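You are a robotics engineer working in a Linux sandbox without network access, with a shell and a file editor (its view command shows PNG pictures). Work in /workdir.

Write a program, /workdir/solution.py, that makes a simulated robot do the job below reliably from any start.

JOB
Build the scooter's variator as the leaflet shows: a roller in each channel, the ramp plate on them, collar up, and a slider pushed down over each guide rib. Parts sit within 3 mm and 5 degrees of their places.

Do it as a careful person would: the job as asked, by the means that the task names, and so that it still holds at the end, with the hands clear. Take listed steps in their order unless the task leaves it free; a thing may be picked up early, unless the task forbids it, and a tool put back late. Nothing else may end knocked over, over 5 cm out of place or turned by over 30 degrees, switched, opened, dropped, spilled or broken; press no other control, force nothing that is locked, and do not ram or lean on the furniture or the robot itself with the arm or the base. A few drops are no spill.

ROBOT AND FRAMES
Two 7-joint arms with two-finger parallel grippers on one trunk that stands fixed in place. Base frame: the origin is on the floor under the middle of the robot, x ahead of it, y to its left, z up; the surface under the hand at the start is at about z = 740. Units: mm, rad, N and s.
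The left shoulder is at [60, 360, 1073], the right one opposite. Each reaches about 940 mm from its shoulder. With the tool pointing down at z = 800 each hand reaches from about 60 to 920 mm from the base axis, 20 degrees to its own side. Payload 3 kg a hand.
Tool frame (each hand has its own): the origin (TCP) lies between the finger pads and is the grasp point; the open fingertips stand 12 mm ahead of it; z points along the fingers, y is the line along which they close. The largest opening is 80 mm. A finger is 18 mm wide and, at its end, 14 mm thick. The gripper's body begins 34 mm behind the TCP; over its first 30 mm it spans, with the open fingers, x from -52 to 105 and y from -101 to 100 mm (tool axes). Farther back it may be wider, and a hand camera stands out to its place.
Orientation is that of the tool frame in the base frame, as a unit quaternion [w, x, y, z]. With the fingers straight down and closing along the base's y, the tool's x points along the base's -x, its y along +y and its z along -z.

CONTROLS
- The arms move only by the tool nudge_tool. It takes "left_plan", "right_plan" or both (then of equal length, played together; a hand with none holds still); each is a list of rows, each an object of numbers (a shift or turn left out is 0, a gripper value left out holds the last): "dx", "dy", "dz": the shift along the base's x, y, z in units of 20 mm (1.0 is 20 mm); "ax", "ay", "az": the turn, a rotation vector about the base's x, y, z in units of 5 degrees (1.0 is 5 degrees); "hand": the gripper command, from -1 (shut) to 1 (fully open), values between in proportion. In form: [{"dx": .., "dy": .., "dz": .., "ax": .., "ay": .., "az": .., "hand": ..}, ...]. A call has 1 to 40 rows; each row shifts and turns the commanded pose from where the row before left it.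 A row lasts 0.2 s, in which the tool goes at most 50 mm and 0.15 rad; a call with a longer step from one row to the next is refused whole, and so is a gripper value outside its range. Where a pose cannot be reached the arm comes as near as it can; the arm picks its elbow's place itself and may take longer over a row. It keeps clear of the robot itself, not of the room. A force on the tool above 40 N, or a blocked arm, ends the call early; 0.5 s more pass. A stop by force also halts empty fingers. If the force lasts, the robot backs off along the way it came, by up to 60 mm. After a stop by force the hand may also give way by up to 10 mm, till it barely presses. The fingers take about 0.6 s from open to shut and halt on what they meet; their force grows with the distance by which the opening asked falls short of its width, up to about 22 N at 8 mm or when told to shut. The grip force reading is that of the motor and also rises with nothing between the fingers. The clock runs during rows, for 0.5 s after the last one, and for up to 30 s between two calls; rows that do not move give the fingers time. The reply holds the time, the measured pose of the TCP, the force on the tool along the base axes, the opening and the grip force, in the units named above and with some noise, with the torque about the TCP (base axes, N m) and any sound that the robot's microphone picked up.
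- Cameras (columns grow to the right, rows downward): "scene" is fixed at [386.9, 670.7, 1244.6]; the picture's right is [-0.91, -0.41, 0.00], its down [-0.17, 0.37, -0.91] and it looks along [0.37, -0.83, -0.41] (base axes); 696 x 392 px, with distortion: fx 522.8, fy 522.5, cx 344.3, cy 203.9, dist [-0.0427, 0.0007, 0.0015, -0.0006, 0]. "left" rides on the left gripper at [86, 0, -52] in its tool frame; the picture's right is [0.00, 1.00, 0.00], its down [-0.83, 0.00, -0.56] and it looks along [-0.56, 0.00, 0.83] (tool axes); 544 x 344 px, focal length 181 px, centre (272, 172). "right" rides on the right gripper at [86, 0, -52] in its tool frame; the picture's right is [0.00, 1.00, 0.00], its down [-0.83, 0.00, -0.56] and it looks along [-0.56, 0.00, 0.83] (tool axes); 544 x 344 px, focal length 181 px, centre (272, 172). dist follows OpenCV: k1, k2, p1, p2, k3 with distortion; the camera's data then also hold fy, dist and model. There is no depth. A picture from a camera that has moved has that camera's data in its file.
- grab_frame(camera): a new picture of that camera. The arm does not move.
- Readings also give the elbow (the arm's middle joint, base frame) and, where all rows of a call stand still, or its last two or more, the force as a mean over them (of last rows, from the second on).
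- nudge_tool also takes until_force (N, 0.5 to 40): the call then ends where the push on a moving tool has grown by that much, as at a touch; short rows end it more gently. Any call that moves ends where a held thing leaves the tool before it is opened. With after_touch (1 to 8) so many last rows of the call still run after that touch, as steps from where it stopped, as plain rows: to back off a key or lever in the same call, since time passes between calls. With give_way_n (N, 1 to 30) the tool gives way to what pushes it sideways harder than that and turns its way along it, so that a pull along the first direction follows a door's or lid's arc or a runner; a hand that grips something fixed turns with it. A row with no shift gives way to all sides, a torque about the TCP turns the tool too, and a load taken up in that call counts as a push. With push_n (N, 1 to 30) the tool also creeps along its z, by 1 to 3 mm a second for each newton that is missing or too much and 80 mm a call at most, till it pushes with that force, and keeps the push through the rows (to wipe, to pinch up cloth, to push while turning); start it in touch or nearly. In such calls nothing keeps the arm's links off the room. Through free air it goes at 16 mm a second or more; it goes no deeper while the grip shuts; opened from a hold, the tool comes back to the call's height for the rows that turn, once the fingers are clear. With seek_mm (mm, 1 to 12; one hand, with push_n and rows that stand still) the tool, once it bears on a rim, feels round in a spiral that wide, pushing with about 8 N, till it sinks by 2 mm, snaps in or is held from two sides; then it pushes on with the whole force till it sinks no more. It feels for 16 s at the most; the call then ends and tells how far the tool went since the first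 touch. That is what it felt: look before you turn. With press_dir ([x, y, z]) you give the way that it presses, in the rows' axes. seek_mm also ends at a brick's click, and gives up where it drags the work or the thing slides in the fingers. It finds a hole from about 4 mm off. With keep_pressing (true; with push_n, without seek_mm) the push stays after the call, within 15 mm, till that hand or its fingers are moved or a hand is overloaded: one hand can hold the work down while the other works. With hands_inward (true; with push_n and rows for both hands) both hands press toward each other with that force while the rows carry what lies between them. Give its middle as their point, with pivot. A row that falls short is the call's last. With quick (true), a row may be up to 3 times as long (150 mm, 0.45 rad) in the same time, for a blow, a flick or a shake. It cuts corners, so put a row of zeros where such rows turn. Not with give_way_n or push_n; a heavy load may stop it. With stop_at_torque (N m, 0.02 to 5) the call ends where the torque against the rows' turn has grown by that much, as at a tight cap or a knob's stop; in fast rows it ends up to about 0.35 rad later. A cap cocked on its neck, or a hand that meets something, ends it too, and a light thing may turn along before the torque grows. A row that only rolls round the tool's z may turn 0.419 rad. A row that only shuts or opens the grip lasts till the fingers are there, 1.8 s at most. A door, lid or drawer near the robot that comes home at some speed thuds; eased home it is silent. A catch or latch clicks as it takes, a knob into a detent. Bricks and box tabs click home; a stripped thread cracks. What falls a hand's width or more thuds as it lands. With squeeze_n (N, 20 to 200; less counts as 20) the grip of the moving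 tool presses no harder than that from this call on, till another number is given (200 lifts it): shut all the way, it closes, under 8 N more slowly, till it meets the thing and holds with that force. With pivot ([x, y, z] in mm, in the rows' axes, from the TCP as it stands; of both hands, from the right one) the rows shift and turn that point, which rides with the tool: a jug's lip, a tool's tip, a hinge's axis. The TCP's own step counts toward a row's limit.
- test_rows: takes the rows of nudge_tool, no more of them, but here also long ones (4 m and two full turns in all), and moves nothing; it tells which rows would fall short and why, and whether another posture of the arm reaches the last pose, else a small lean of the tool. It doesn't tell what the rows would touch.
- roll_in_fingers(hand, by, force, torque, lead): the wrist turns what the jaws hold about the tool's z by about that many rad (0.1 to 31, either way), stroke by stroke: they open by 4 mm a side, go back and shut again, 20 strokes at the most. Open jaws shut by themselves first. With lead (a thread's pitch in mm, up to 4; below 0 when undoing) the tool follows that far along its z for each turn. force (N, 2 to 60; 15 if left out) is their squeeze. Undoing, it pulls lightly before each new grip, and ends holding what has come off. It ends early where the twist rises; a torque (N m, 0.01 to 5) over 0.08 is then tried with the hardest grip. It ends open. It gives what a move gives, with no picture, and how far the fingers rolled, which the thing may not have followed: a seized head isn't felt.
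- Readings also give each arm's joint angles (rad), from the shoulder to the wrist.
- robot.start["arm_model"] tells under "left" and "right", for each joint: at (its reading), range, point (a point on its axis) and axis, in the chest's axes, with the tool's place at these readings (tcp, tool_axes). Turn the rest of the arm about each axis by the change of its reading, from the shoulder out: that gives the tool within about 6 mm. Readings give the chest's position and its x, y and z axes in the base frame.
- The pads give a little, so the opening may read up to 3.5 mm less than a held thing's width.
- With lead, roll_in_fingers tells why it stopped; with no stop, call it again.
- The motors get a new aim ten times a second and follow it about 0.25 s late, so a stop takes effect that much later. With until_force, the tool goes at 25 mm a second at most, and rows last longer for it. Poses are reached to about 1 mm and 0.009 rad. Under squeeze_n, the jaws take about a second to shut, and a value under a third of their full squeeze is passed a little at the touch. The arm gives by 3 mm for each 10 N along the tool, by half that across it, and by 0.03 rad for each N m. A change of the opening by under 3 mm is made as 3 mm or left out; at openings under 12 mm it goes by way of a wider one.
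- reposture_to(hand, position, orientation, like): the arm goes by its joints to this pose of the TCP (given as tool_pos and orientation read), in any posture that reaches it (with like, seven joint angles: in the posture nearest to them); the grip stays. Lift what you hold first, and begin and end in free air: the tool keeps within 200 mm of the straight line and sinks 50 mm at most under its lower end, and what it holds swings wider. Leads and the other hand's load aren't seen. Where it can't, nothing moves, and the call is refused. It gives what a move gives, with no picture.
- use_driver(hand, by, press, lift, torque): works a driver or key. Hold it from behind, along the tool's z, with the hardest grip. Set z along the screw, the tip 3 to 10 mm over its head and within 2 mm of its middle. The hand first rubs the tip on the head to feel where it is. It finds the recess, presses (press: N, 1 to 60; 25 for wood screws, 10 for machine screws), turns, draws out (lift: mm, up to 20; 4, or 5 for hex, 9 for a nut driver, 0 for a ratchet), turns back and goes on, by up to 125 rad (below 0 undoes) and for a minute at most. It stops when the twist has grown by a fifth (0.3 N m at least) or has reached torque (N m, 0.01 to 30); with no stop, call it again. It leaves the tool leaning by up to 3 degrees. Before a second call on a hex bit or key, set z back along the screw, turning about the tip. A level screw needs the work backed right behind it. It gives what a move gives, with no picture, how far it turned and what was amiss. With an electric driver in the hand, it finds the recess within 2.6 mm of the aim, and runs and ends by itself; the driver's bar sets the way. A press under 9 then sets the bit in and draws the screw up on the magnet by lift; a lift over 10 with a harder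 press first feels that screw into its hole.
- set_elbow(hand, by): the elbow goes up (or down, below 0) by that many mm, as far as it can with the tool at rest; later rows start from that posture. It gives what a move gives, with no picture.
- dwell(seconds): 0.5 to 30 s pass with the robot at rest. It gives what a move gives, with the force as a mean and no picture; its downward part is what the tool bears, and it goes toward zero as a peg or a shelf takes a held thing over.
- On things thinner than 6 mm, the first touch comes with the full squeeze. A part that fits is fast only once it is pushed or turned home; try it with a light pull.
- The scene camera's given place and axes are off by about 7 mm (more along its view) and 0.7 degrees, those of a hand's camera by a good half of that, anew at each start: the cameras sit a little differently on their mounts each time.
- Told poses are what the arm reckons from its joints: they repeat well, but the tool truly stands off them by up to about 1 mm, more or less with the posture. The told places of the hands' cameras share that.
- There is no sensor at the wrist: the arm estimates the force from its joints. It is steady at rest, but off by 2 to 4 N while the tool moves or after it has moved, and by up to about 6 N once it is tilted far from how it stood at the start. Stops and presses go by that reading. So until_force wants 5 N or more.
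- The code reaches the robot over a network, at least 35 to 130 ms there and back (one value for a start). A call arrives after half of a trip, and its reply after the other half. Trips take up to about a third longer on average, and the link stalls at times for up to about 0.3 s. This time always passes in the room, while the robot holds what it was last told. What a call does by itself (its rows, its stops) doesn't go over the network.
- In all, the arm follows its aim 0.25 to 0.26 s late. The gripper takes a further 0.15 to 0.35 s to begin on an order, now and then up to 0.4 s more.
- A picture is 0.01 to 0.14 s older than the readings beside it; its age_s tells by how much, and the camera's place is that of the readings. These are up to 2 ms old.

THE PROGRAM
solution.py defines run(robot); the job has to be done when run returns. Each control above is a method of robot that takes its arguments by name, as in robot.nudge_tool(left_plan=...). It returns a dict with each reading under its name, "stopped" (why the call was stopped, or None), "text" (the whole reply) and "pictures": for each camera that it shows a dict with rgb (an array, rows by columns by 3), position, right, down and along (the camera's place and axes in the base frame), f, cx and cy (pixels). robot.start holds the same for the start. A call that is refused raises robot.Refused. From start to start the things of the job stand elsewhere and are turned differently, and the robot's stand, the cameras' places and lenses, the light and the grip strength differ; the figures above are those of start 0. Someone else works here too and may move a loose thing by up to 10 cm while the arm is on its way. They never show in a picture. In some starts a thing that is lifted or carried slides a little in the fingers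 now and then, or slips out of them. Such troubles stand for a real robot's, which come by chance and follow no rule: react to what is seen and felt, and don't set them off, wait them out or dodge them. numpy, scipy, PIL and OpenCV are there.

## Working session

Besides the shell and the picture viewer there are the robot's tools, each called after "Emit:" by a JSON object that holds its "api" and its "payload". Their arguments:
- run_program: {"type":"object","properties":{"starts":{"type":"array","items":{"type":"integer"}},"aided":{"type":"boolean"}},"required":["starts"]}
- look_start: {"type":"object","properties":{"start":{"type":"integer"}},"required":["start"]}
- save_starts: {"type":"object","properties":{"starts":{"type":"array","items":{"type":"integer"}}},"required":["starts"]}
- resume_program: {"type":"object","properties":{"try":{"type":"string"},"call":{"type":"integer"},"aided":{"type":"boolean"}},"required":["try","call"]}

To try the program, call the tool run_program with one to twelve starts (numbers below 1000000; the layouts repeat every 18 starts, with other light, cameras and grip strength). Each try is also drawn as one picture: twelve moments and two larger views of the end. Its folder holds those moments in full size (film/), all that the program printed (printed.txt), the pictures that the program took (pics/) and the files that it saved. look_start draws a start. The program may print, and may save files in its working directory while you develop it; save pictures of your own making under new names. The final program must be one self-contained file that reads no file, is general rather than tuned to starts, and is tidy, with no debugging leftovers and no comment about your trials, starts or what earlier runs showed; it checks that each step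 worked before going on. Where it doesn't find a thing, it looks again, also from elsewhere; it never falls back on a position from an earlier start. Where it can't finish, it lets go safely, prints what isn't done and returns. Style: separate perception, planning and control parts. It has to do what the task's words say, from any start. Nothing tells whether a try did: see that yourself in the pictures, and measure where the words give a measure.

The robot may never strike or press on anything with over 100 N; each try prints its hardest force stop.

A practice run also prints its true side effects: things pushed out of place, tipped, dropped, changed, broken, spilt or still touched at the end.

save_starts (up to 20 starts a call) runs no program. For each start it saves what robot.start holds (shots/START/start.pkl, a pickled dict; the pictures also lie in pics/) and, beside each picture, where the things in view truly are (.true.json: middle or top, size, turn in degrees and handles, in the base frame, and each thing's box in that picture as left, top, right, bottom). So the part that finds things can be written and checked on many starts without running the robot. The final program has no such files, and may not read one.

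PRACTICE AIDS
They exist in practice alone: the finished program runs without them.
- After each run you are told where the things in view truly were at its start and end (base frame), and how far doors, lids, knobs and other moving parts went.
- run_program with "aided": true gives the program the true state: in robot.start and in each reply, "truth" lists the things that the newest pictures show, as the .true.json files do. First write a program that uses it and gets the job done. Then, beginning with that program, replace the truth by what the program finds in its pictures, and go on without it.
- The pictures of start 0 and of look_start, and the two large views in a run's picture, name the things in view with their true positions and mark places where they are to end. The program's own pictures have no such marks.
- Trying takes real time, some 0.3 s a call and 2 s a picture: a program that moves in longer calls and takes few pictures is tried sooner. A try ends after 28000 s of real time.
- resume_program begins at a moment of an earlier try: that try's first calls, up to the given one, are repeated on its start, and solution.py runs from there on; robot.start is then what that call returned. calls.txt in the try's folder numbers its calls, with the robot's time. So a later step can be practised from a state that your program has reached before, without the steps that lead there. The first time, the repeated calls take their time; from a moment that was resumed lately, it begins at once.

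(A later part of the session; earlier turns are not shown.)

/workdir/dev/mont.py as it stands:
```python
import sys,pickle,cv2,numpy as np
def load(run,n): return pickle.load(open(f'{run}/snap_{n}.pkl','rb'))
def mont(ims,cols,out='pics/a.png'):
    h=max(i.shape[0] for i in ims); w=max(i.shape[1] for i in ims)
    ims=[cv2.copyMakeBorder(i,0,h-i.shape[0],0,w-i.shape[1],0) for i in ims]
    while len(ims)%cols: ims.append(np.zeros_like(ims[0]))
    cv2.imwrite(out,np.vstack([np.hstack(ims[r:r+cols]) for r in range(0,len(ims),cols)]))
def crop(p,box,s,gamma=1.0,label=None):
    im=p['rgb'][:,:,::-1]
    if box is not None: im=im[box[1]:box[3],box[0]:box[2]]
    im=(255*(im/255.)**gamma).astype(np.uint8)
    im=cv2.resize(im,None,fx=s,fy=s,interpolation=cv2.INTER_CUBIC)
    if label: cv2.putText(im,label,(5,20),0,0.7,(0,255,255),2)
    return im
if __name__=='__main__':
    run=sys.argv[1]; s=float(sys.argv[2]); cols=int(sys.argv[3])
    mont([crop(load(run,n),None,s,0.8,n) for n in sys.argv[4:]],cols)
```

View /workdir/pics/a.png

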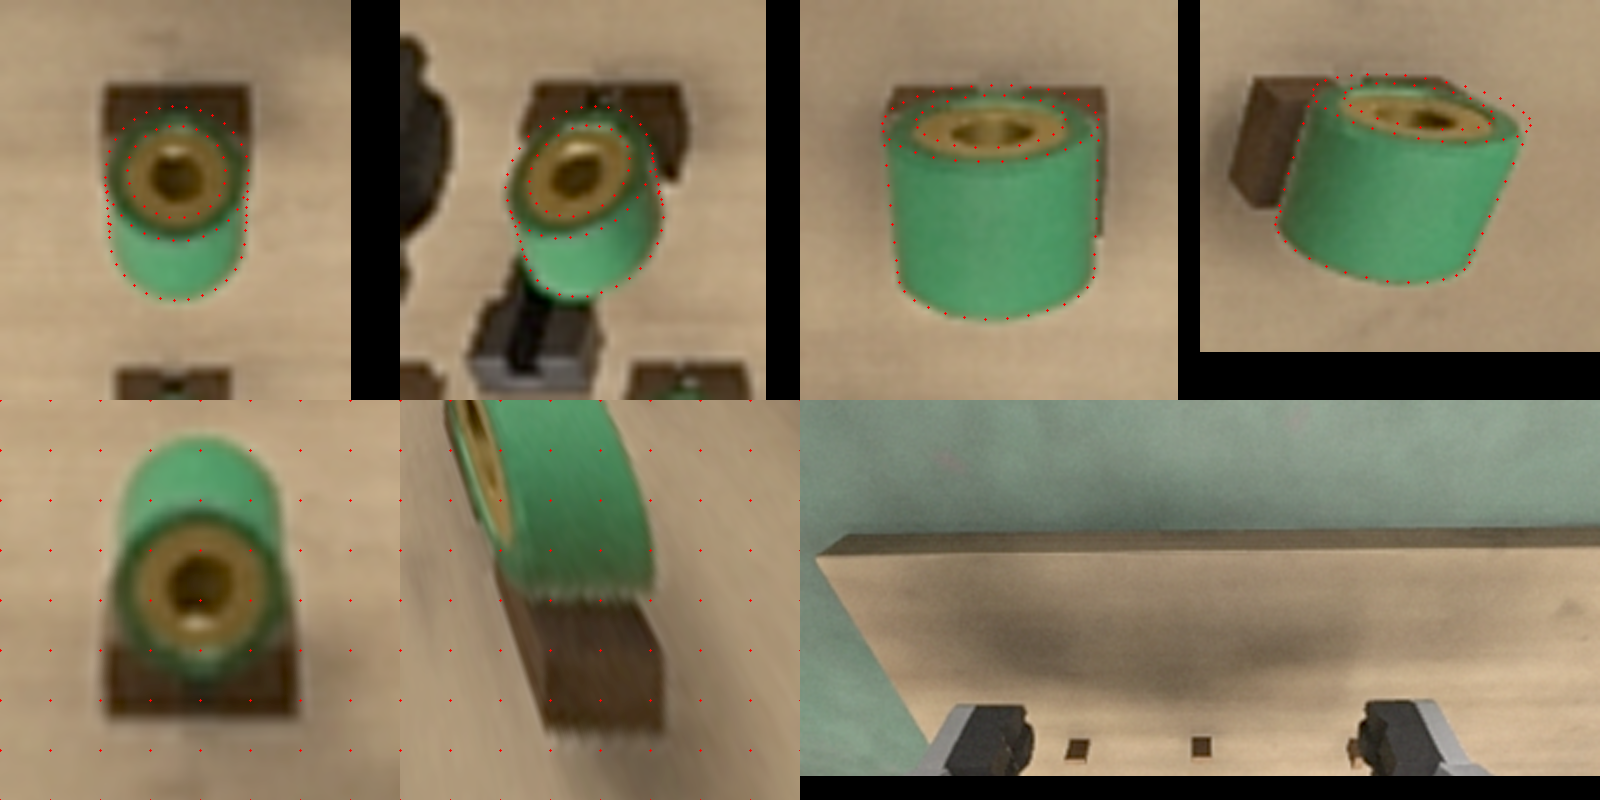

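```bash
cd /workdir; ls -la . src dev runs; cat src/00_head.py src/10_shapes.py
```

```text
.:
total 40
drwxr-xr-x  8 agent agent 4096 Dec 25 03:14 .
drwxr-xr-x 22 root  root  4096 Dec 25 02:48 ..
drwxr-xr-x  2 agent agent 4096 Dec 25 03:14 dev
drwxr-xr-x  2 agent agent 4096 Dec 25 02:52 pics
drwxr-xr-x  6 agent agent 4096 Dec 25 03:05 runs
drwxr-xr-x 20 agent agent 4096 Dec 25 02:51 shots
-rw-r--r--  1 agent agent 4144 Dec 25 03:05 solution.py
drwxr-xr-x  2 agent agent 4096 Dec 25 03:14 src
drwxr-xr-x  3 agent agent 4096 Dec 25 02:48 start0

dev:
total 96
drwxr-xr-x 2 agent agent 4096 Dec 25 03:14 .
drwxr-xr-x 8 agent agent 4096 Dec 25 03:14 ..
-rw-r--r-- 1 agent agent 2462 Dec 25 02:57 ba.py
-rw-r--r-- 1 agent agent 1755 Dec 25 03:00 ba2.py
-rw-r--r-- 1 agent agent 2961 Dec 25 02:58 base.py
-rw-r--r-- 1 agent agent 1259 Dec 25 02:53 e1.py
-rw-r--r-- 1 agent agent 1263 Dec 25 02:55 e2.py
-rw-r--r-- 1 agent agent 1731 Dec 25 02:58 e3.py
-rw-r--r-- 1 agent agent 1183 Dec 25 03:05 e4.py
-rw-r--r-- 1 agent agent 4978 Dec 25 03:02 efit.py
-rw-r--r-- 1 agent agent 1526 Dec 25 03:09 fitf.py
-rw-r--r-- 1 agent agent 2260 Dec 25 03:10 fitf2.py
-rw-r--r-- 1 agent agent 2571 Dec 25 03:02 fitp.py
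-rw-r--r-- 1 agent agent 1101 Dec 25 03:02 fitp2.py
-rw-r--r-- 1 agent agent 1995 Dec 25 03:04 fitq.py
-rw-r--r-- 1 agent agent 1847 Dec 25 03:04 fits.py
-rw-r--r-- 1 agent agent  360 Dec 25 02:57 geo.py
-rw-r--r-- 1 agent agent 1926 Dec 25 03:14 lib.py
-rw-r--r-- 1 agent agent  911 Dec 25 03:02 mont.py
-rw-r--r-- 1 agent agent 1495 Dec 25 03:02 pul.pkl
-rw-r--r-- 1 agent agent 1495 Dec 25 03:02 pul2.pkl
-rw-r--r-- 1 agent agent  947 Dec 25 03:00 rect.py
-rw-r--r-- 1 agent agent 1180 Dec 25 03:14 t.py

runs:
total 24
drwxr-xr-x 6 agent agent 4096 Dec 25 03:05 .
drwxr-xr-x 8 agent agent 4096 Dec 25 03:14 ..
drwxr-xr-x 4 agent agent 4096 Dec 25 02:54 002_start0
drwxr-xr-x 4 agent agent 4096 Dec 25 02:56 003_start0
drwxr-xr-x 4 agent agent 4096 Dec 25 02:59 004_start0
drwxr-xr-x 4 agent agent 4096 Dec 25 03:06 005_start0

src:
total 36
drwxr-xr-x 2 agent agent  4096 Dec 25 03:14 .
drwxr-xr-x 8 agent agent  4096 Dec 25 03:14 ..
-rw-r--r-- 1 agent agent  2150 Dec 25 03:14 00_head.py
-rw-r--r-- 1 agent agent 10930 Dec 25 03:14 10_shapes.py
-rw-r--r-- 1 agent agent  8517 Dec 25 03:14 20_vision.py
"""Builds a scooter's variator: six rollers, the ramp plate and three guide sliders.

The file has five parts: the shapes of things, perception, planning, control, and the job.
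Lengths are in mm and angles in degrees; a pose is a 4 x 4 matrix in the robot's base frame.
"""
import itertools
from dataclasses import dataclass

import cv2
import numpy as np
from scipy.spatial import ConvexHull
from scipy.spatial.transform import Rotation

SIDES = ("left", "right")
UP = np.array([0.0, 0.0, 1.0])


class Setback(Exception):
    """A step did not work; the job takes stock and tries again."""


def turn(axis, degrees):
    """The pose that turns about "x", "y" or "z"."""
    out = np.eye(4)
    out[:3, :3] = Rotation.from_euler(axis, degrees, degrees=True).as_matrix()
    return out


def shift(x=0.0, y=0.0, z=0.0):
    out = np.eye(4)
    out[:3, 3] = x, y, z
    return out


def inverse(pose):
    out = np.zeros_like(pose)
    out[..., :3, :3] = np.swapaxes(pose[..., :3, :3], -1, -2)
    out[..., :3, 3] = -np.einsum("...ji,...j->...i", pose[..., :3, :3], pose[..., :3, 3])
    out[..., 3, 3] = 1
    return out


def apply(pose, points):
    return np.asarray(points, float) @ pose[:3, :3].T + pose[:3, 3]


def moved_to(pose, position):
    out = pose.copy()
    out[:3, 3] = position
    return out


def twisted(pose, rotation_vector):
    """The pose turned about its own origin by a rotation vector (rad, base axes)."""
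    out = pose.copy()
    out[:3, :3] = Rotation.from_rotvec(rotation_vector).as_matrix() @ pose[:3, :3]
    return out


def rotation_between(start, end):
    return Rotation.from_matrix(end[:3, :3] @ start[:3, :3].T).as_rotvec()


def unit(vectors):
    return vectors / (np.linalg.norm(vectors, axis=-1, keepdims=True) + 1e-12)


def angle_between(a, b):
    return np.degrees(np.arccos(np.clip(unit(a) @ unit(b), -1, 1)))


def yaw_of(pose):
    return np.degrees(np.arctan2(pose[1, 0], pose[0, 0]))


def wrapped(angle, period=360.0):
    return (angle + period / 2) % period - period / 2


def apart(a, b):
    """The level distance between two points."""
    return float(np.hypot(a[0] - b[0], a[1] - b[1]))


# --------------------------------------------------------------------------------------
# Shapes
# --------------------------------------------------------------------------------------

def ring_points(radius, z, count=24, start=0.0, end=360.0):
    angles = np.radians(np.linspace(start, end, count, endpoint=end - start < 360))
    return np.stack([radius * np.cos(angles), radius * np.sin(angles), np.full(count, z)], 1)


def box_corners(xs, ys, zs):
    return np.array(list(itertools.product(xs, ys, zs)), float)


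class Shape:
    """A thing's edges, as sample points with directions, and its bulk, as convex solids."""

    def __init__(self, spacing):
        self.spacing = spacing
        self.points, self.directions, self.lengths = np.zeros((0, 3)), np.zeros((0, 3)), np.zeros(0)
        self.corners, self.planes = [], []

    def _add(self, points, directions, length):
        self.points = np.vstack([self.points, points])
        self.directions = np.vstack([self.directions, directions])
        self.lengths = np.append(self.lengths, np.full(len(points), length / len(points)))

    def add_lines(self, *corners, at=np.eye(4)):
        corners = apply(at, corners)
        for a, b in zip(corners, corners[1:]):
            length = np.linalg.norm(b - a)
            count = max(1, round(length / self.spacing))
            self._add(a + np.outer((np.arange(count) + 0.7) / (count + 0.4), b - a),
                      np.tile(unit(b - a), (count, 1)), length)

    def add_arc(self, radius, z, start=0.0, end=360.0, at=np.eye(4)):
        length = radius * np.radians(end - start)
        points = ring_points(radius, z, max(3, round(length / self.spacing)), start, end)
        self._add(apply(at, points), unit(np.cross(UP, points)) @ at[:3, :3].T, length)

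    def add_solid(self, corners, at=np.eye(4)):
        corners = apply(at, corners)
        self.corners.append(corners)
        self.planes.append(np.unique(np.round(ConvexHull(corners).equations, 5), axis=0))

    def add_cylinder(self, radius, bottom, top, at=np.eye(4)):
        self.add_solid(np.vstack([ring_points(radius, bottom), ring_points(radius, top)]), at)

    def edges(self, eye):
        return self.points, self.directions, self.lengths

    def blocks(self, points, eye, skin=0.25):
        """Which lines of sight, from the eye to these points, pass through the bulk."""
        blocked = np.zeros(len(points), bool)
        for planes in self.planes:
            depth = points @ planes[:, :3].T + planes[:, 3] + skin
            slope = (eye - points) @ planes[:, :3].T + 1e-9
            crossing = -depth / slope
            blocked |= np.where(slope < 0, crossing, 0).max(1) < np.where(slope > 0, crossing, 1).min(1)
        return blocked


class RollerShape(Shape):
    """A cylinder along y, whose outline depends on where it is seen from."""

    def __init__(self):
        super().__init__(1.8)
        lying = turn("x", 90)
        for end in (-ROLLER_LENGTH / 2, ROLLER_LENGTH / 2):
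            self.add_arc(ROLLER_RADIUS, end, at=lying)
            self.add_arc(ROLLER_CORE, end, at=lying)
        self.add_cylinder(ROLLER_RADIUS, -ROLLER_LENGTH / 2, ROLLER_LENGTH / 2, lying)

    def edges(self, eye):
        flank = np.arctan2(eye[2], eye[0]) + np.array([-1, 1]) * np.arccos(
            min(1.0, ROLLER_RADIUS / (np.hypot(eye[0], eye[2]) + 1e-6)))
        points = [(ROLLER_RADIUS * np.cos(a), y, ROLLER_RADIUS * np.sin(a))
                  for a in flank for y in np.linspace(-5.4, 5.4, 7)]
        return (np.vstack([self.points, points]), np.vstack([self.directions, [(0, 1, 0)] * 14]),
                np.append(self.lengths, [2.0] * 14))


# The pulley's origin is on its axis, level with the board; its ribs are at 0, 120 and 240 degrees.
CHANNEL_FLOOR, CHANNEL_TOP, CHANNEL_HALF_WIDTH = 34.7, 43.55, 7.7
HUB_TOP, RIM_TOP, POST_TOP, RIB_TOP = 49.4, 55.0, 66.0, 67.0
PULLEY_RADIUS, RIM_INSIDE, RIM_OUTSIDE = 54.2, 46.1, 50.05
ROLLER_RADIUS, ROLLER_LENGTH, ROLLER_CORE = 9.0, 14.0, 6.2
PLATE_RADIUS, PLATE_THICKNESS, COLLAR_RADIUS, COLLAR_TOP = 45.1, 3.0, 14.05, 14.6
BOARD_SIZE, BOARD_THICKNESS = (540.0, 300.0), 14.0
CRADLE_HEIGHT, PLATE_STAND_HEIGHT = 14.0, 10.0
PLATE_SEAT = CHANNEL_FLOOR + 2 * ROLLER_RADIUS
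ROLLER_SEATS = [turn("z", a) @ shift(26.4, 0, CHANNEL_FLOOR + ROLLER_RADIUS) for a in range(30, 360, 60)]
SLIDER_SEATS = [turn("z", a) @ shift(38.3, 0, PLATE_SEAT + PLATE_THICKNESS) for a in (0, 120, 240)]


def pulley_shape():
    shape = Shape(3.0)
    for radius, z in ((RIM_OUTSIDE, RIM_TOP), (RIM_INSIDE, RIM_TOP), (PULLEY_RADIUS, 32.8),
                      (16.9, HUB_TOP), (12.75, HUB_TOP), (5.0, POST_TOP), (7.0, POST_TOP - 2.1)):
        shape.add_arc(radius, z)
    shape.add_cylinder(PULLEY_RADIUS, 30, 32.8)
    shape.add_cylinder(RIM_OUTSIDE, 22, CHANNEL_FLOOR)
    shape.add_cylinder(16.9, 22, HUB_TOP)
    shape.add_solid(np.vstack([ring_points(7, 40), ring_points(7, POST_TOP - 2.1), ring_points(5, POST_TOP)]))
    for start in range(0, 360, 15):
        shape.add_solid(np.vstack([ring_points(r, z, 2, start - 1, start + 16)
                                   for r in (RIM_INSIDE + 0.3, RIM_OUTSIDE) for z in (30, RIM_TOP)]))
    for angle in range(30, 360, 60):
        at, half = turn("z", angle), CHANNEL_HALF_WIDTH
        for y in (-half, half):
            shape.add_lines((17, y, CHANNEL_TOP), (38, y, CHANNEL_TOP), at=at)
            shape.add_lines((17, y, CHANNEL_FLOOR), (30.15, y, CHANNEL_FLOOR), (45.5, y, 47.6), at=at)
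        shape.add_lines((30.15, -half, CHANNEL_FLOOR), (30.15, half, CHANNEL_FLOOR), at=at)
        shape.add_arc(RIM_INSIDE, 48.0, angle - 7, angle + 7)
        shape.add_arc(RIM_INSIDE, CHANNEL_TOP, angle + 13, angle + 47)
        shape.add_solid(box_corners((30.15, 46), (-half, half), [CHANNEL_FLOOR]).tolist()
                        + [(46, -half, 48), (46, half, 48)], at)
        shape.add_solid([(x, y, z) for x, y in ((2 * half, 0), (45.7, -17.5), (45.7, 17.5))
                         for z in (30, CHANNEL_TOP)], turn("z", angle + 30))
    for angle in (0, 120, 240):
        at = turn("z", angle)
        for s in (-1, 1):
            shape.add_lines((39.1, 2.05 * s, CHANNEL_TOP), (39.1, 2.05 * s, 61.5), (39.1, 0.68 * s, RIB_TOP),
                            (47.1, 0.68 * s, RIB_TOP), (47.1, 2.05 * s, 61.5), (47.1, 2.05 * s, RIM_TOP), at=at)
        shape.add_solid(np.vstack([box_corners((39.1, 47.1), (-2.05, 2.05), (40, 61.5)),
                                   box_corners((39.1, 47.1), (-0.68, 0.68), [RIB_TOP])]), at)
    return shape


def plate_shape():
    """The origin is in the middle of the underside; the notches are at 0, 120 and 240 degrees."""
    shape, top = Shape(2.0), PLATE_THICKNESS
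    for radius, z in ((COLLAR_RADIUS, COLLAR_TOP), (7.5, COLLAR_TOP), (COLLAR_RADIUS, 4.4)):
        shape.add_arc(radius, z)
    shape.add_cylinder(COLLAR_RADIUS, 0, COLLAR_TOP)
    for angle in (0, 120, 240):
        at = turn("z", angle)
        shape.add_arc(PLATE_RADIUS, top, angle + 11, angle + 109)
        shape.add_lines((44.4, -6.65, top), (33.45, -6.65, top), (33.45, 6.65, top), (44.4, 6.65, top), at=at)
        shape.add_solid(box_corners((0, 33.45), (-7.5, 7.5), (0, top)), at)
        shape.add_solid(np.vstack([np.vstack([ring_points(PLATE_RADIUS, z, 12, 8.5, 111.5), (3.84, 6.65, z)])
                                   for z in (0, top)]), at)
    return shape


def slider_shape():
    """The origin is in the middle; the wide head is up and the slot opens toward x."""
    def outline(back, half, z):
        return [(back, -half, z), (6, -half, z), (6, -2.5, z), (0.2, -2.5, z),
                (0.2, 2.5, z), (6, 2.5, z), (6, half, z), (back, half, z), (back, -half, z)]

    shape = Shape(1.5)
    top, neck = outline(-6, 8.45, 8.5), outline(-6, 8.45, -0.1)
    foot, ankle, sole = outline(-4, 6, -0.1), outline(-4, 6, -6.1), outline(-2.5, 4.3, -8.5)
    shape.add_lines(*top)
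    shape.add_lines(*sole)
    shape.add_lines(neck[6], neck[7], neck[0], neck[1])
    for i in (1, 6):
        shape.add_lines(neck[i], foot[i])
    for i in (0, 1, 6, 7):
        shape.add_lines(top[i], neck[i])
        shape.add_lines(foot[i], ankle[i], sole[i])
    for i in (2, 3, 4, 5):
        shape.add_lines(top[i], sole[i])
    shape.add_solid(box_corners((-6, 0.2), (-8.45, 8.45), (-0.1, 8.5)))
    shape.add_solid(np.vstack([box_corners((-4, 0.2), (-6, 6), (-6.1, 8)),
                               box_corners((-2.5, 0.2), (-4.3, 4.3), [-8.5])]))
    for s in (-1, 1):
        shape.add_solid(box_corners((-6, 6), (2.5 * s, 8.45 * s), (-0.1, 8.5)))
        shape.add_solid(np.vstack([box_corners((-4, 6), (2.5 * s, 6 * s), (-6.1, 8)),
                                   box_corners((-2.5, 6), (2.5 * s, 4.3 * s), [-8.5])]))
    return shape


def board_shape():
    """The origin is in the middle of the top face."""
    shape, (x, y) = Shape(10.0), np.array(BOARD_SIZE) / 2
    shape.add_lines((-x, -y, 0), (x, -y, 0), (x, y, 0), (-x, y, 0), (-x, -y, 0))
    shape.add_solid(box_corners((-x, x), (-y, y), (-BOARD_THICKNESS, 0)))
    return shape


def cradle_shape():
    """The block that a roller rests on, in the frame of that roller."""
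    shape = Shape(2.0)
    shape.add_solid(box_corners((-9.5, 9.5), (-5, 5), (-CRADLE_HEIGHT, -6)))
    return shape


FINGER_LINES = (((8.3, 0.5, 9.5), (8.3, 13.5, 9.71)), ((8.5, 14.45, 9.0), (8.7, 14.53, -5.5)),
                ((8.5, 9.6, 9.0), (8.7, 9.44, -5.4)), ((-8.7, 0.4, -5.65), (-8.7, 8.5, -6.08)),
                ((8.9, 15.51, -6.12), (10.4, 25.48, -23.32), (10.4, 25.23, -33.7)),
                ((-8.7, 7.83, -6.2), (-10.2, 16.57, -21.14), (-10.4, 11.7, -24.4), (-10.4, 11.7, -28.5)),
                ((8.9, 8.05, -6.43), (10.4, 17.46, -23.07)),
                ((10.4, 16.5, -23.35), (10.4, 11.6, -23.3), (10.4, 11.43, -33.7)))


def finger_shape(gap):
    """Both fingers, in the tool frame."""
    shape = Shape(2.0)
    for s in (-1, 1):
        at = shift(y=s * gap / 2) @ np.diag([1.0, s, 1, 1])
        for line in FINGER_LINES:
            shape.add_lines(*line, at=at)
        shape.add_solid(np.vstack([box_corners((-8.8, 8.8), (0, 14.6), (-6, 9.5)),
                                   box_corners((-6, 6), (0, 14.6), [12])]), at)
        shape.add_solid(np.vstack([box_corners((-9, 9), (8, 15.5), [-6]),
                                   box_corners((-10.5, 10.5), (11.5, 25.5), (-23, -40))]), at)
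    return shape


PULLEY, PLATE, ROLLER, SLIDER = pulley_shape(), plate_shape(), RollerShape(), slider_shape()
BOARD, CRADLE = board_shape(), cradle_shape()

# The ways a part can rest on a level surface: its turn, and the height of its origin.
SLIDER_RESTS = [shift(z=8.5), shift(z=6) @ turn("y", -90), shift(z=6) @ turn("y", 90),
                shift(z=8.5) @ turn("x", 90), shift(z=8.5) @ turn("x", -90), shift(z=8.5) @ turn("x", 180)]
ROLLER_RESTS = [shift(z=ROLLER_RADIUS), shift(z=ROLLER_LENGTH / 2) @ turn("x", 90)]
```

```bash
cd /workdir; cat src/20_vision.py dev/lib.py dev/base.py
```

```text
# --------------------------------------------------------------------------------------
# Perception: cameras and the fitting of shapes to pictures
# --------------------------------------------------------------------------------------

NOMINAL_MOUNT = shift(86.4, 0, -52.4) @ turn("y", -34.27) @ turn("z", 90)
HAND_ROW = 326
FIXED = 1e-3


class View:
    """A picture of a hand camera, with the tool's pose and the opening at that moment."""

    def __init__(self, picture, tool, gap, mount):
        self.rgb = np.asarray(picture["rgb"])
        self.smooth = cv2.GaussianBlur(self.rgb.astype(np.float32), (0, 0), 0.6)
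        self.focal, self.centre = picture["f"], np.array([picture["cx"], picture["cy"]])
        self.tool, self.gap, self.mount = tool, gap, mount
        self.fingers = finger_shape(gap)

    @property
    def camera(self):
        return self.tool @ self.mount

    @property
    def eye(self):
        return self.camera[:3, 3]

    def project(self, points):
        local = apply(inverse(self.camera), points)
        return self.centre + self.focal * local[..., :2] / np.maximum(local[..., 2:], 1e-3)

    def rays(self, pixels):
        flat = (np.asarray(pixels, float) - self.centre) / self.focal
        return np.concatenate([flat, np.ones_like(flat[..., :1])], -1) @ self.camera[:3, :3].T

    def on_level(self, pixels, z):
        """Where the rays through these pixels meet the height z."""
        rays = self.rays(pixels)
        return self.eye + rays * (z - self.eye[2]) / np.minimum(rays[..., 2:], -1e-6)

    def inside(self, pixels, border=3):
        return ((pixels[..., 0] > border) & (pixels[..., 0] < self.rgb.shape[1] - border)
                & (pixels[..., 1] > border) & (pixels[..., 1] < HAND_ROW))

    def hidden(self, points, blockers):
        """Which points lie outside the picture, or behind the fingers or a (shape, pose) of blockers."""
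        out = ~self.inside(self.project(points))
        for shape, pose in [(self.fingers, self.tool), *blockers]:
            back = inverse(pose)
            out |= shape.blocks(apply(back, points), apply(back, self.eye), skin=-0.6)
        return out

    def cover(self, things, grow=0):
        """The pixels that these (shape, pose) pairs fill."""
        mask = np.zeros(self.rgb.shape[:2], np.uint8)
        for shape, pose in things:
            for corners in shape.corners:
                corners = apply(pose, corners)
                if ((corners - self.eye) @ self.camera[:3, 2]).min() > 5:
                    outline = cv2.convexHull(np.int32((self.project(corners) - 0.5) * 16))
                    cv2.fillConvexPoly(mask, outline, 1, shift=4)
        return cv2.dilate(mask, np.ones((2 * grow + 1,) * 2, np.uint8)) > 0

    def clear(self, things=(), grow=2):
        """The pixels that show neither the hand nor these things."""
        mask = ~self.cover([(self.fingers, self.tool), *things], grow)
        mask[HAND_ROW:] = False
        return mask


def sample(image, pixels, interpolation=cv2.INTER_LINEAR):
    pixels = np.clip(pixels - 0.5, -9999, 9999).astype(np.float32)
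    return cv2.remap(image, pixels[..., 0], pixels[..., 1], interpolation)


def seen_edges(view, shape, pose, blockers=()):
    """The shape's visible edge points: places, pixels, normals in the picture, lengths in pixels."""
    eye = apply(inverse(pose), view.eye)
    points, directions, lengths = shape.edges(eye)
    places = apply(pose, points)
    if blockers is None:
        keep = view.inside(view.project(places))
    else:
        keep = ~shape.blocks(points, eye) & ~view.hidden(places, blockers)
    places, directions = places[keep], directions[keep] @ pose[:3, :3].T
    pixels = view.project(places)
    along = (view.project(places + 0.05 * directions) - pixels) / 0.05
    return places, pixels, unit(along[:, ::-1] * [-1, 1]), lengths[keep] * np.linalg.norm(along, axis=1)


def edge_profiles(view, pixels, normals, span):
    """The strength of the colour step along each normal, in quarter pixels."""
    steps = np.arange(-span - 0.75, span + 0.76, 0.25)
    line = pixels[:, None] + steps[:, None] * normals[:, None]
    across = normals[:, None, ::-1] * [-1, 1]
    colours = sum(sample(view.smooth, line + k * across, cv2.INTER_CUBIC) for k in (-0.8, 0, 0.8)) / 3
    return steps[2:-2], np.linalg.norm(colours[:, 4:] - colours[:, :-4], axis=2) / np.sqrt(3)


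def nearest_edges(view, pixels, normals, span):
    """How far along each normal the likeliest edge lies, and how much to trust it (0 to 1)."""
    steps, strength = edge_profiles(view, pixels, normals, span)
    middle = strength[:, 1:-1]
    peaks = (middle >= strength[:, 2:]) & (middle > strength[:, :-2])
    merit = peaks * np.sqrt(middle) * np.exp(-0.5 * (steps[1:-1] / (0.6 * span)) ** 2)
    best, rows = merit.argmax(1) + 1, np.arange(len(pixels))
    before, peak, after = (strength[rows, best + k] for k in (-1, 0, 1))
    fine = np.clip(0.125 * (before - after) / (before - 2 * peak + after - 1e-9), -0.25, 0.25)
    return steps[best] + fine, (merit.max(1) > 0) * np.clip((peak - 2.5) / 9.0, 0, 1)


@dataclass
class Fit:
    pose: np.ndarray
    support: float      # the share of the visible edges that the pictures bear out
    length: float       # the length of those edges in pixels


def fit_shape(shape, guess, views, freedom, spans=(4, 3, 2, 1.5, 1.5), blockers=(), frame=np.eye(4),
              start=None):
    """Moves a shape till its edges lie on those in the pictures.

    freedom tells how far it may well be from the guess: three shifts along, and three turns about,
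    the axes of frame. With blockers None, nothing counts as hidden.
    """
    pose = guess if start is None else start
    axes = frame[:3, :3]
    stiffness = 1 / np.r_[freedom[:3], np.radians(freedom[3:])] ** 2
    support = length = 0.0
    for span in spans:
        slopes, misses, trusts, lengths = [], [], [], []
        for view in views:
            places, pixels, normals, sizes = seen_edges(view, shape, pose, blockers)
            if not len(places):
                continue
            miss, trust = nearest_edges(view, pixels, normals, span)
            camera = view.camera[:3, :3]
            local = np.c_[view.focal * normals, -np.sum(normals * (pixels - view.centre), 1)]
            slope = (local / ((places - view.eye) @ camera[:, 2:])) @ camera.T
            slopes.append(np.c_[slope @ axes, np.cross(places - pose[:3, 3], slope) @ axes])
            misses.append(miss)
            trusts.append(trust)
            lengths.append(sizes)
        if not slopes:
            return Fit(pose, 0.0, 0.0)
        slope, miss, trust, sizes = map(np.concatenate, (slopes, misses, trusts, lengths))
        strayed = np.r_[(pose[:3, 3] - guess[:3, 3]) @ axes, rotation_between(guess, pose) @ axes]
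        step = np.zeros(6)
        for _ in range(6):
            weight = trust * np.minimum(sizes / 3, 1) / 0.5 ** 2
            weight = weight / (1 + ((miss - slope @ step) / (0.25 * span)) ** 2)
            step = np.linalg.solve(slope.T @ (slope * weight[:, None]) + np.diag(stiffness),
                                   slope.T @ (weight * miss) - stiffness * strayed)
        pose = shift(*(axes @ step[:3])) @ twisted(pose, axes @ step[3:])
        length = float(np.sum(sizes * trust * np.exp(-0.5 * ((miss - slope @ step) / 0.6) ** 2)))
        support = length / sizes.sum()
    return Fit(pose, support, length)


def calibrate_mount(views):
    """The camera's true pose in the tool frame, from how the fingers appear at one opening."""
    picture = dict(rgb=np.mean([v.rgb for v in views], 0), f=views[0].focal,
                   cx=views[0].centre[0], cy=views[0].centre[1])
    view = View(picture, np.eye(4), np.mean([v.gap for v in views]), NOMINAL_MOUNT)
    fingers = Shape(2.0)
    fingers.points = apply(inverse(NOMINAL_MOUNT), view.fingers.points)
    fingers.directions = view.fingers.directions @ NOMINAL_MOUNT[:3, :3]
    fingers.lengths = view.fingers.lengths
    fits = [fit_shape(fingers, NOMINAL_MOUNT, [view], (3, 3, 5, 0.5, 0.5, 0.8), (9, 6, 4, 3), None,
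                      NOMINAL_MOUNT, NOMINAL_MOUNT @ shift(*offset))
            for offset in itertools.product((-2.5, 2.5), (-2.5, 2.5), (-5, 0, 5))]
    best = fit_shape(fingers, NOMINAL_MOUNT, [view], (3, 3, 5, 0.5, 0.5, 0.8), (3, 2, 1.5, 1.5), None,
                     NOMINAL_MOUNT, max(fits, key=lambda fit: fit.support).pose)
    return NOMINAL_MOUNT @ inverse(best.pose) @ NOMINAL_MOUNT, best.support
import glob,pickle,os,sys,json
_src=''.join(open(f).read() for f in sorted(glob.glob('/workdir/src/[0-8]*.py')))
open('/tmp/_all.py','w').write(_src)
exec(compile(_src,'/tmp/_all.py','exec'))
from mont import mont
def oldview(run,n,mount=None):
    p=pickle.load(open(f'/workdir/runs/{run}/snap_{n}.pkl','rb'))
    C=np.eye(4); C[:3,:3]=Rotation.from_matrix(np.stack([p['right'],p['down'],p['along']],1)).as_matrix()
    T=moved_to(C@inverse(NOMINAL_MOUNT),p['pose'][0])
    return View(p,T,p['gap'],NOMINAL_MOUNT if mount is None else mount)
def show(view,things=(),box=None,s=3,gamma=.7,pad=15,label=None,blockers=(),size=None):
    pts=[seen_edges(view,sh,po,blockers if sh is not view.fingers else None)[1] for sh,po in things]
    al=np.vstack(pts) if pts else np.zeros((0,2))
    if box is None: box=np.r_[np.maximum(al.min(0)-pad,0),al.max(0)+pad].astype(int) if len(al) else [0,0,544,344]
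    box=np.array(box)
    im=view.rgb[box[1]:box[3],box[0]:box[2],::-1]
    if size: s=size/max(im.shape[:2])
    im=cv2.resize((255*(im/255.)**gamma).astype(np.uint8),None,fx=s,fy=s,interpolation=cv2.INTER_CUBIC)
    for a in al: cv2.circle(im,tuple(((a-box[:2])*s).astype(int)),1,(0,0,255),-1)
    if label: cv2.putText(im,str(label),(3,14),0,0.5,(0,255,255),1)
    return im
def ortho(view,c,half,s,gamma=0.7,U=(0,-1,0),V=(-1,0,0),grid=5):
    n=int(2*half*s); g=(np.arange(n)+.5)/s-half
    X=np.array(c,float)+g[None,:,None]*np.array(U)+g[:,None,None]*np.array(V)
    im=sample(view.rgb[:,:,::-1].copy(),view.project(X),cv2.INTER_CUBIC)
    im=(255*(im/255.)**gamma).astype(np.uint8)
    for a in np.arange(-(half//grid)*grid,half+1,grid):
        for b in np.arange(-(half//grid)*grid,half+1,grid):
            cv2.circle(im,(int((a+half)*s),int((b+half)*s)),1,(0,0,255),-1)
    return im
def desc(T):
    return np.round(T[:3,3],2).tolist(),np.round(Rotation.from_matrix(T[:3,:3]).as_euler('ZYX',degrees=True),1).tolist()
import numpy as np, cv2, pickle, time
from scipy.spatial.transform import Rotation as Rot
DOWN = np.diag([-1.0, 1.0, -1.0])
def Rz(d): return Rot.from_euler('z', d, degrees=True).as_matrix()
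def Ry(d): return Rot.from_euler('y', d, degrees=True).as_matrix()
def Rx(d): return Rot.from_euler('x', d, degrees=True).as_matrix()
class Dev:
    def __init__(s, robot):
        s.r = robot; s.last = robot.start; s.n = 0; s.log=[]; s.cmd={h:s.pose(h) for h in ('left','right')}; s.quiet=False
    def pose(s, h):
        q = s.last[h + '_orientation']
        return np.array(s.last[h + '_tool_pos'], float), Rot.from_quat([q[1], q[2], q[3], q[0]]).as_matrix()
    def rows(s, h, p, R, step=40, hand=None, astep=0.13):
        p0, R0 = s.cmd[h]
        s.cmd[h] = (np.array(p, float), R if R is not None else R0)
        d = np.array(p, float) - p0
        a = Rot.from_matrix(R @ R0.T).as_rotvec() if R is not None else np.zeros(3)
        n = int(max(1, np.ceil(np.linalg.norm(d) / step), np.ceil(np.linalg.norm(a) / astep)))
        d = d / n / 20; a = np.degrees(a) / n / 5
        row = dict(dx=d[0], dy=d[1], dz=d[2], ax=a[0], ay=a[1], az=a[2])
        if hand is not None: row['hand'] = hand / 40 - 1
        return [dict(row) for _ in range(n)]
    def go(s, h, p, R=None, step=40, hand=None, **kw):
        rows = s.rows(h, p, R, step, hand)
        s.last = s.r.nudge_tool(**{h + '_plan': rows}, **kw)
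        p1, R1 = s.pose(h)
        if s.last['stopped'] or np.linalg.norm(p1-p)>4: s.cmd[h]=(p1,R1)
        e = np.degrees(Rot.from_matrix(R1 @ R.T).as_rotvec()) if R is not None else 0
        print('go', h, np.round(p,1), 'err', np.round(p1 - p, 1), np.round(e, 2), 'F', s.last[h + '_ft_force'], 'gap', s.last[h + '_finger_gap'], s.last['stopped'], 't', s.last['time'])
        return s.last
    def grip(s, h, w, n=4, **kw):
        s.last = s.r.nudge_tool(**{h + '_plan': [dict(hand=w / 40 - 1)] + [{}] * n}, **kw)
        print('grip', w, s.last[h + '_finger_gap'], s.last[h + '_finger_force'], s.last[h+'_tool_pos'], s.last[h+'_ft_force'], s.last['stopped'])
    def snap(s, cam, name=None):
        s.r.dwell(seconds=0.5)
        r = s.r.grab_frame(camera=cam); s.last = {**s.last, **r}
        p = dict(r['pictures'][cam]); p['truth'] = r.get('truth')
        if cam != 'scene':
            p['pose'] = s.pose(cam); p['gap'] = s.last[cam + '_finger_gap']
        s.n += 1
        pickle.dump(p, open(f'snap_{name or s.n}.pkl', 'wb'))
        return p
    def look(s, h, target, dist, R, name=None):
        """camera axis through target"""
        cam = np.array([86, 0, -52.]); al = np.array([-0.563, 0, 0.826])
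        p = np.array(target) - R @ (cam + al * dist)
        s.go(h, p, R)
        return s.snap(h, name)
def ori(az, lean, roll):
    return Rz(az) @ Ry(-lean) @ Rz(roll - az) @ DOWN
CAM = np.array([86, 0, -52.])
def camat(d, h, c, R, name=None, **kw):
    d.go(h, np.array(c) - R @ CAM, R, **kw)
    if name: return d.snap(h, name)
```

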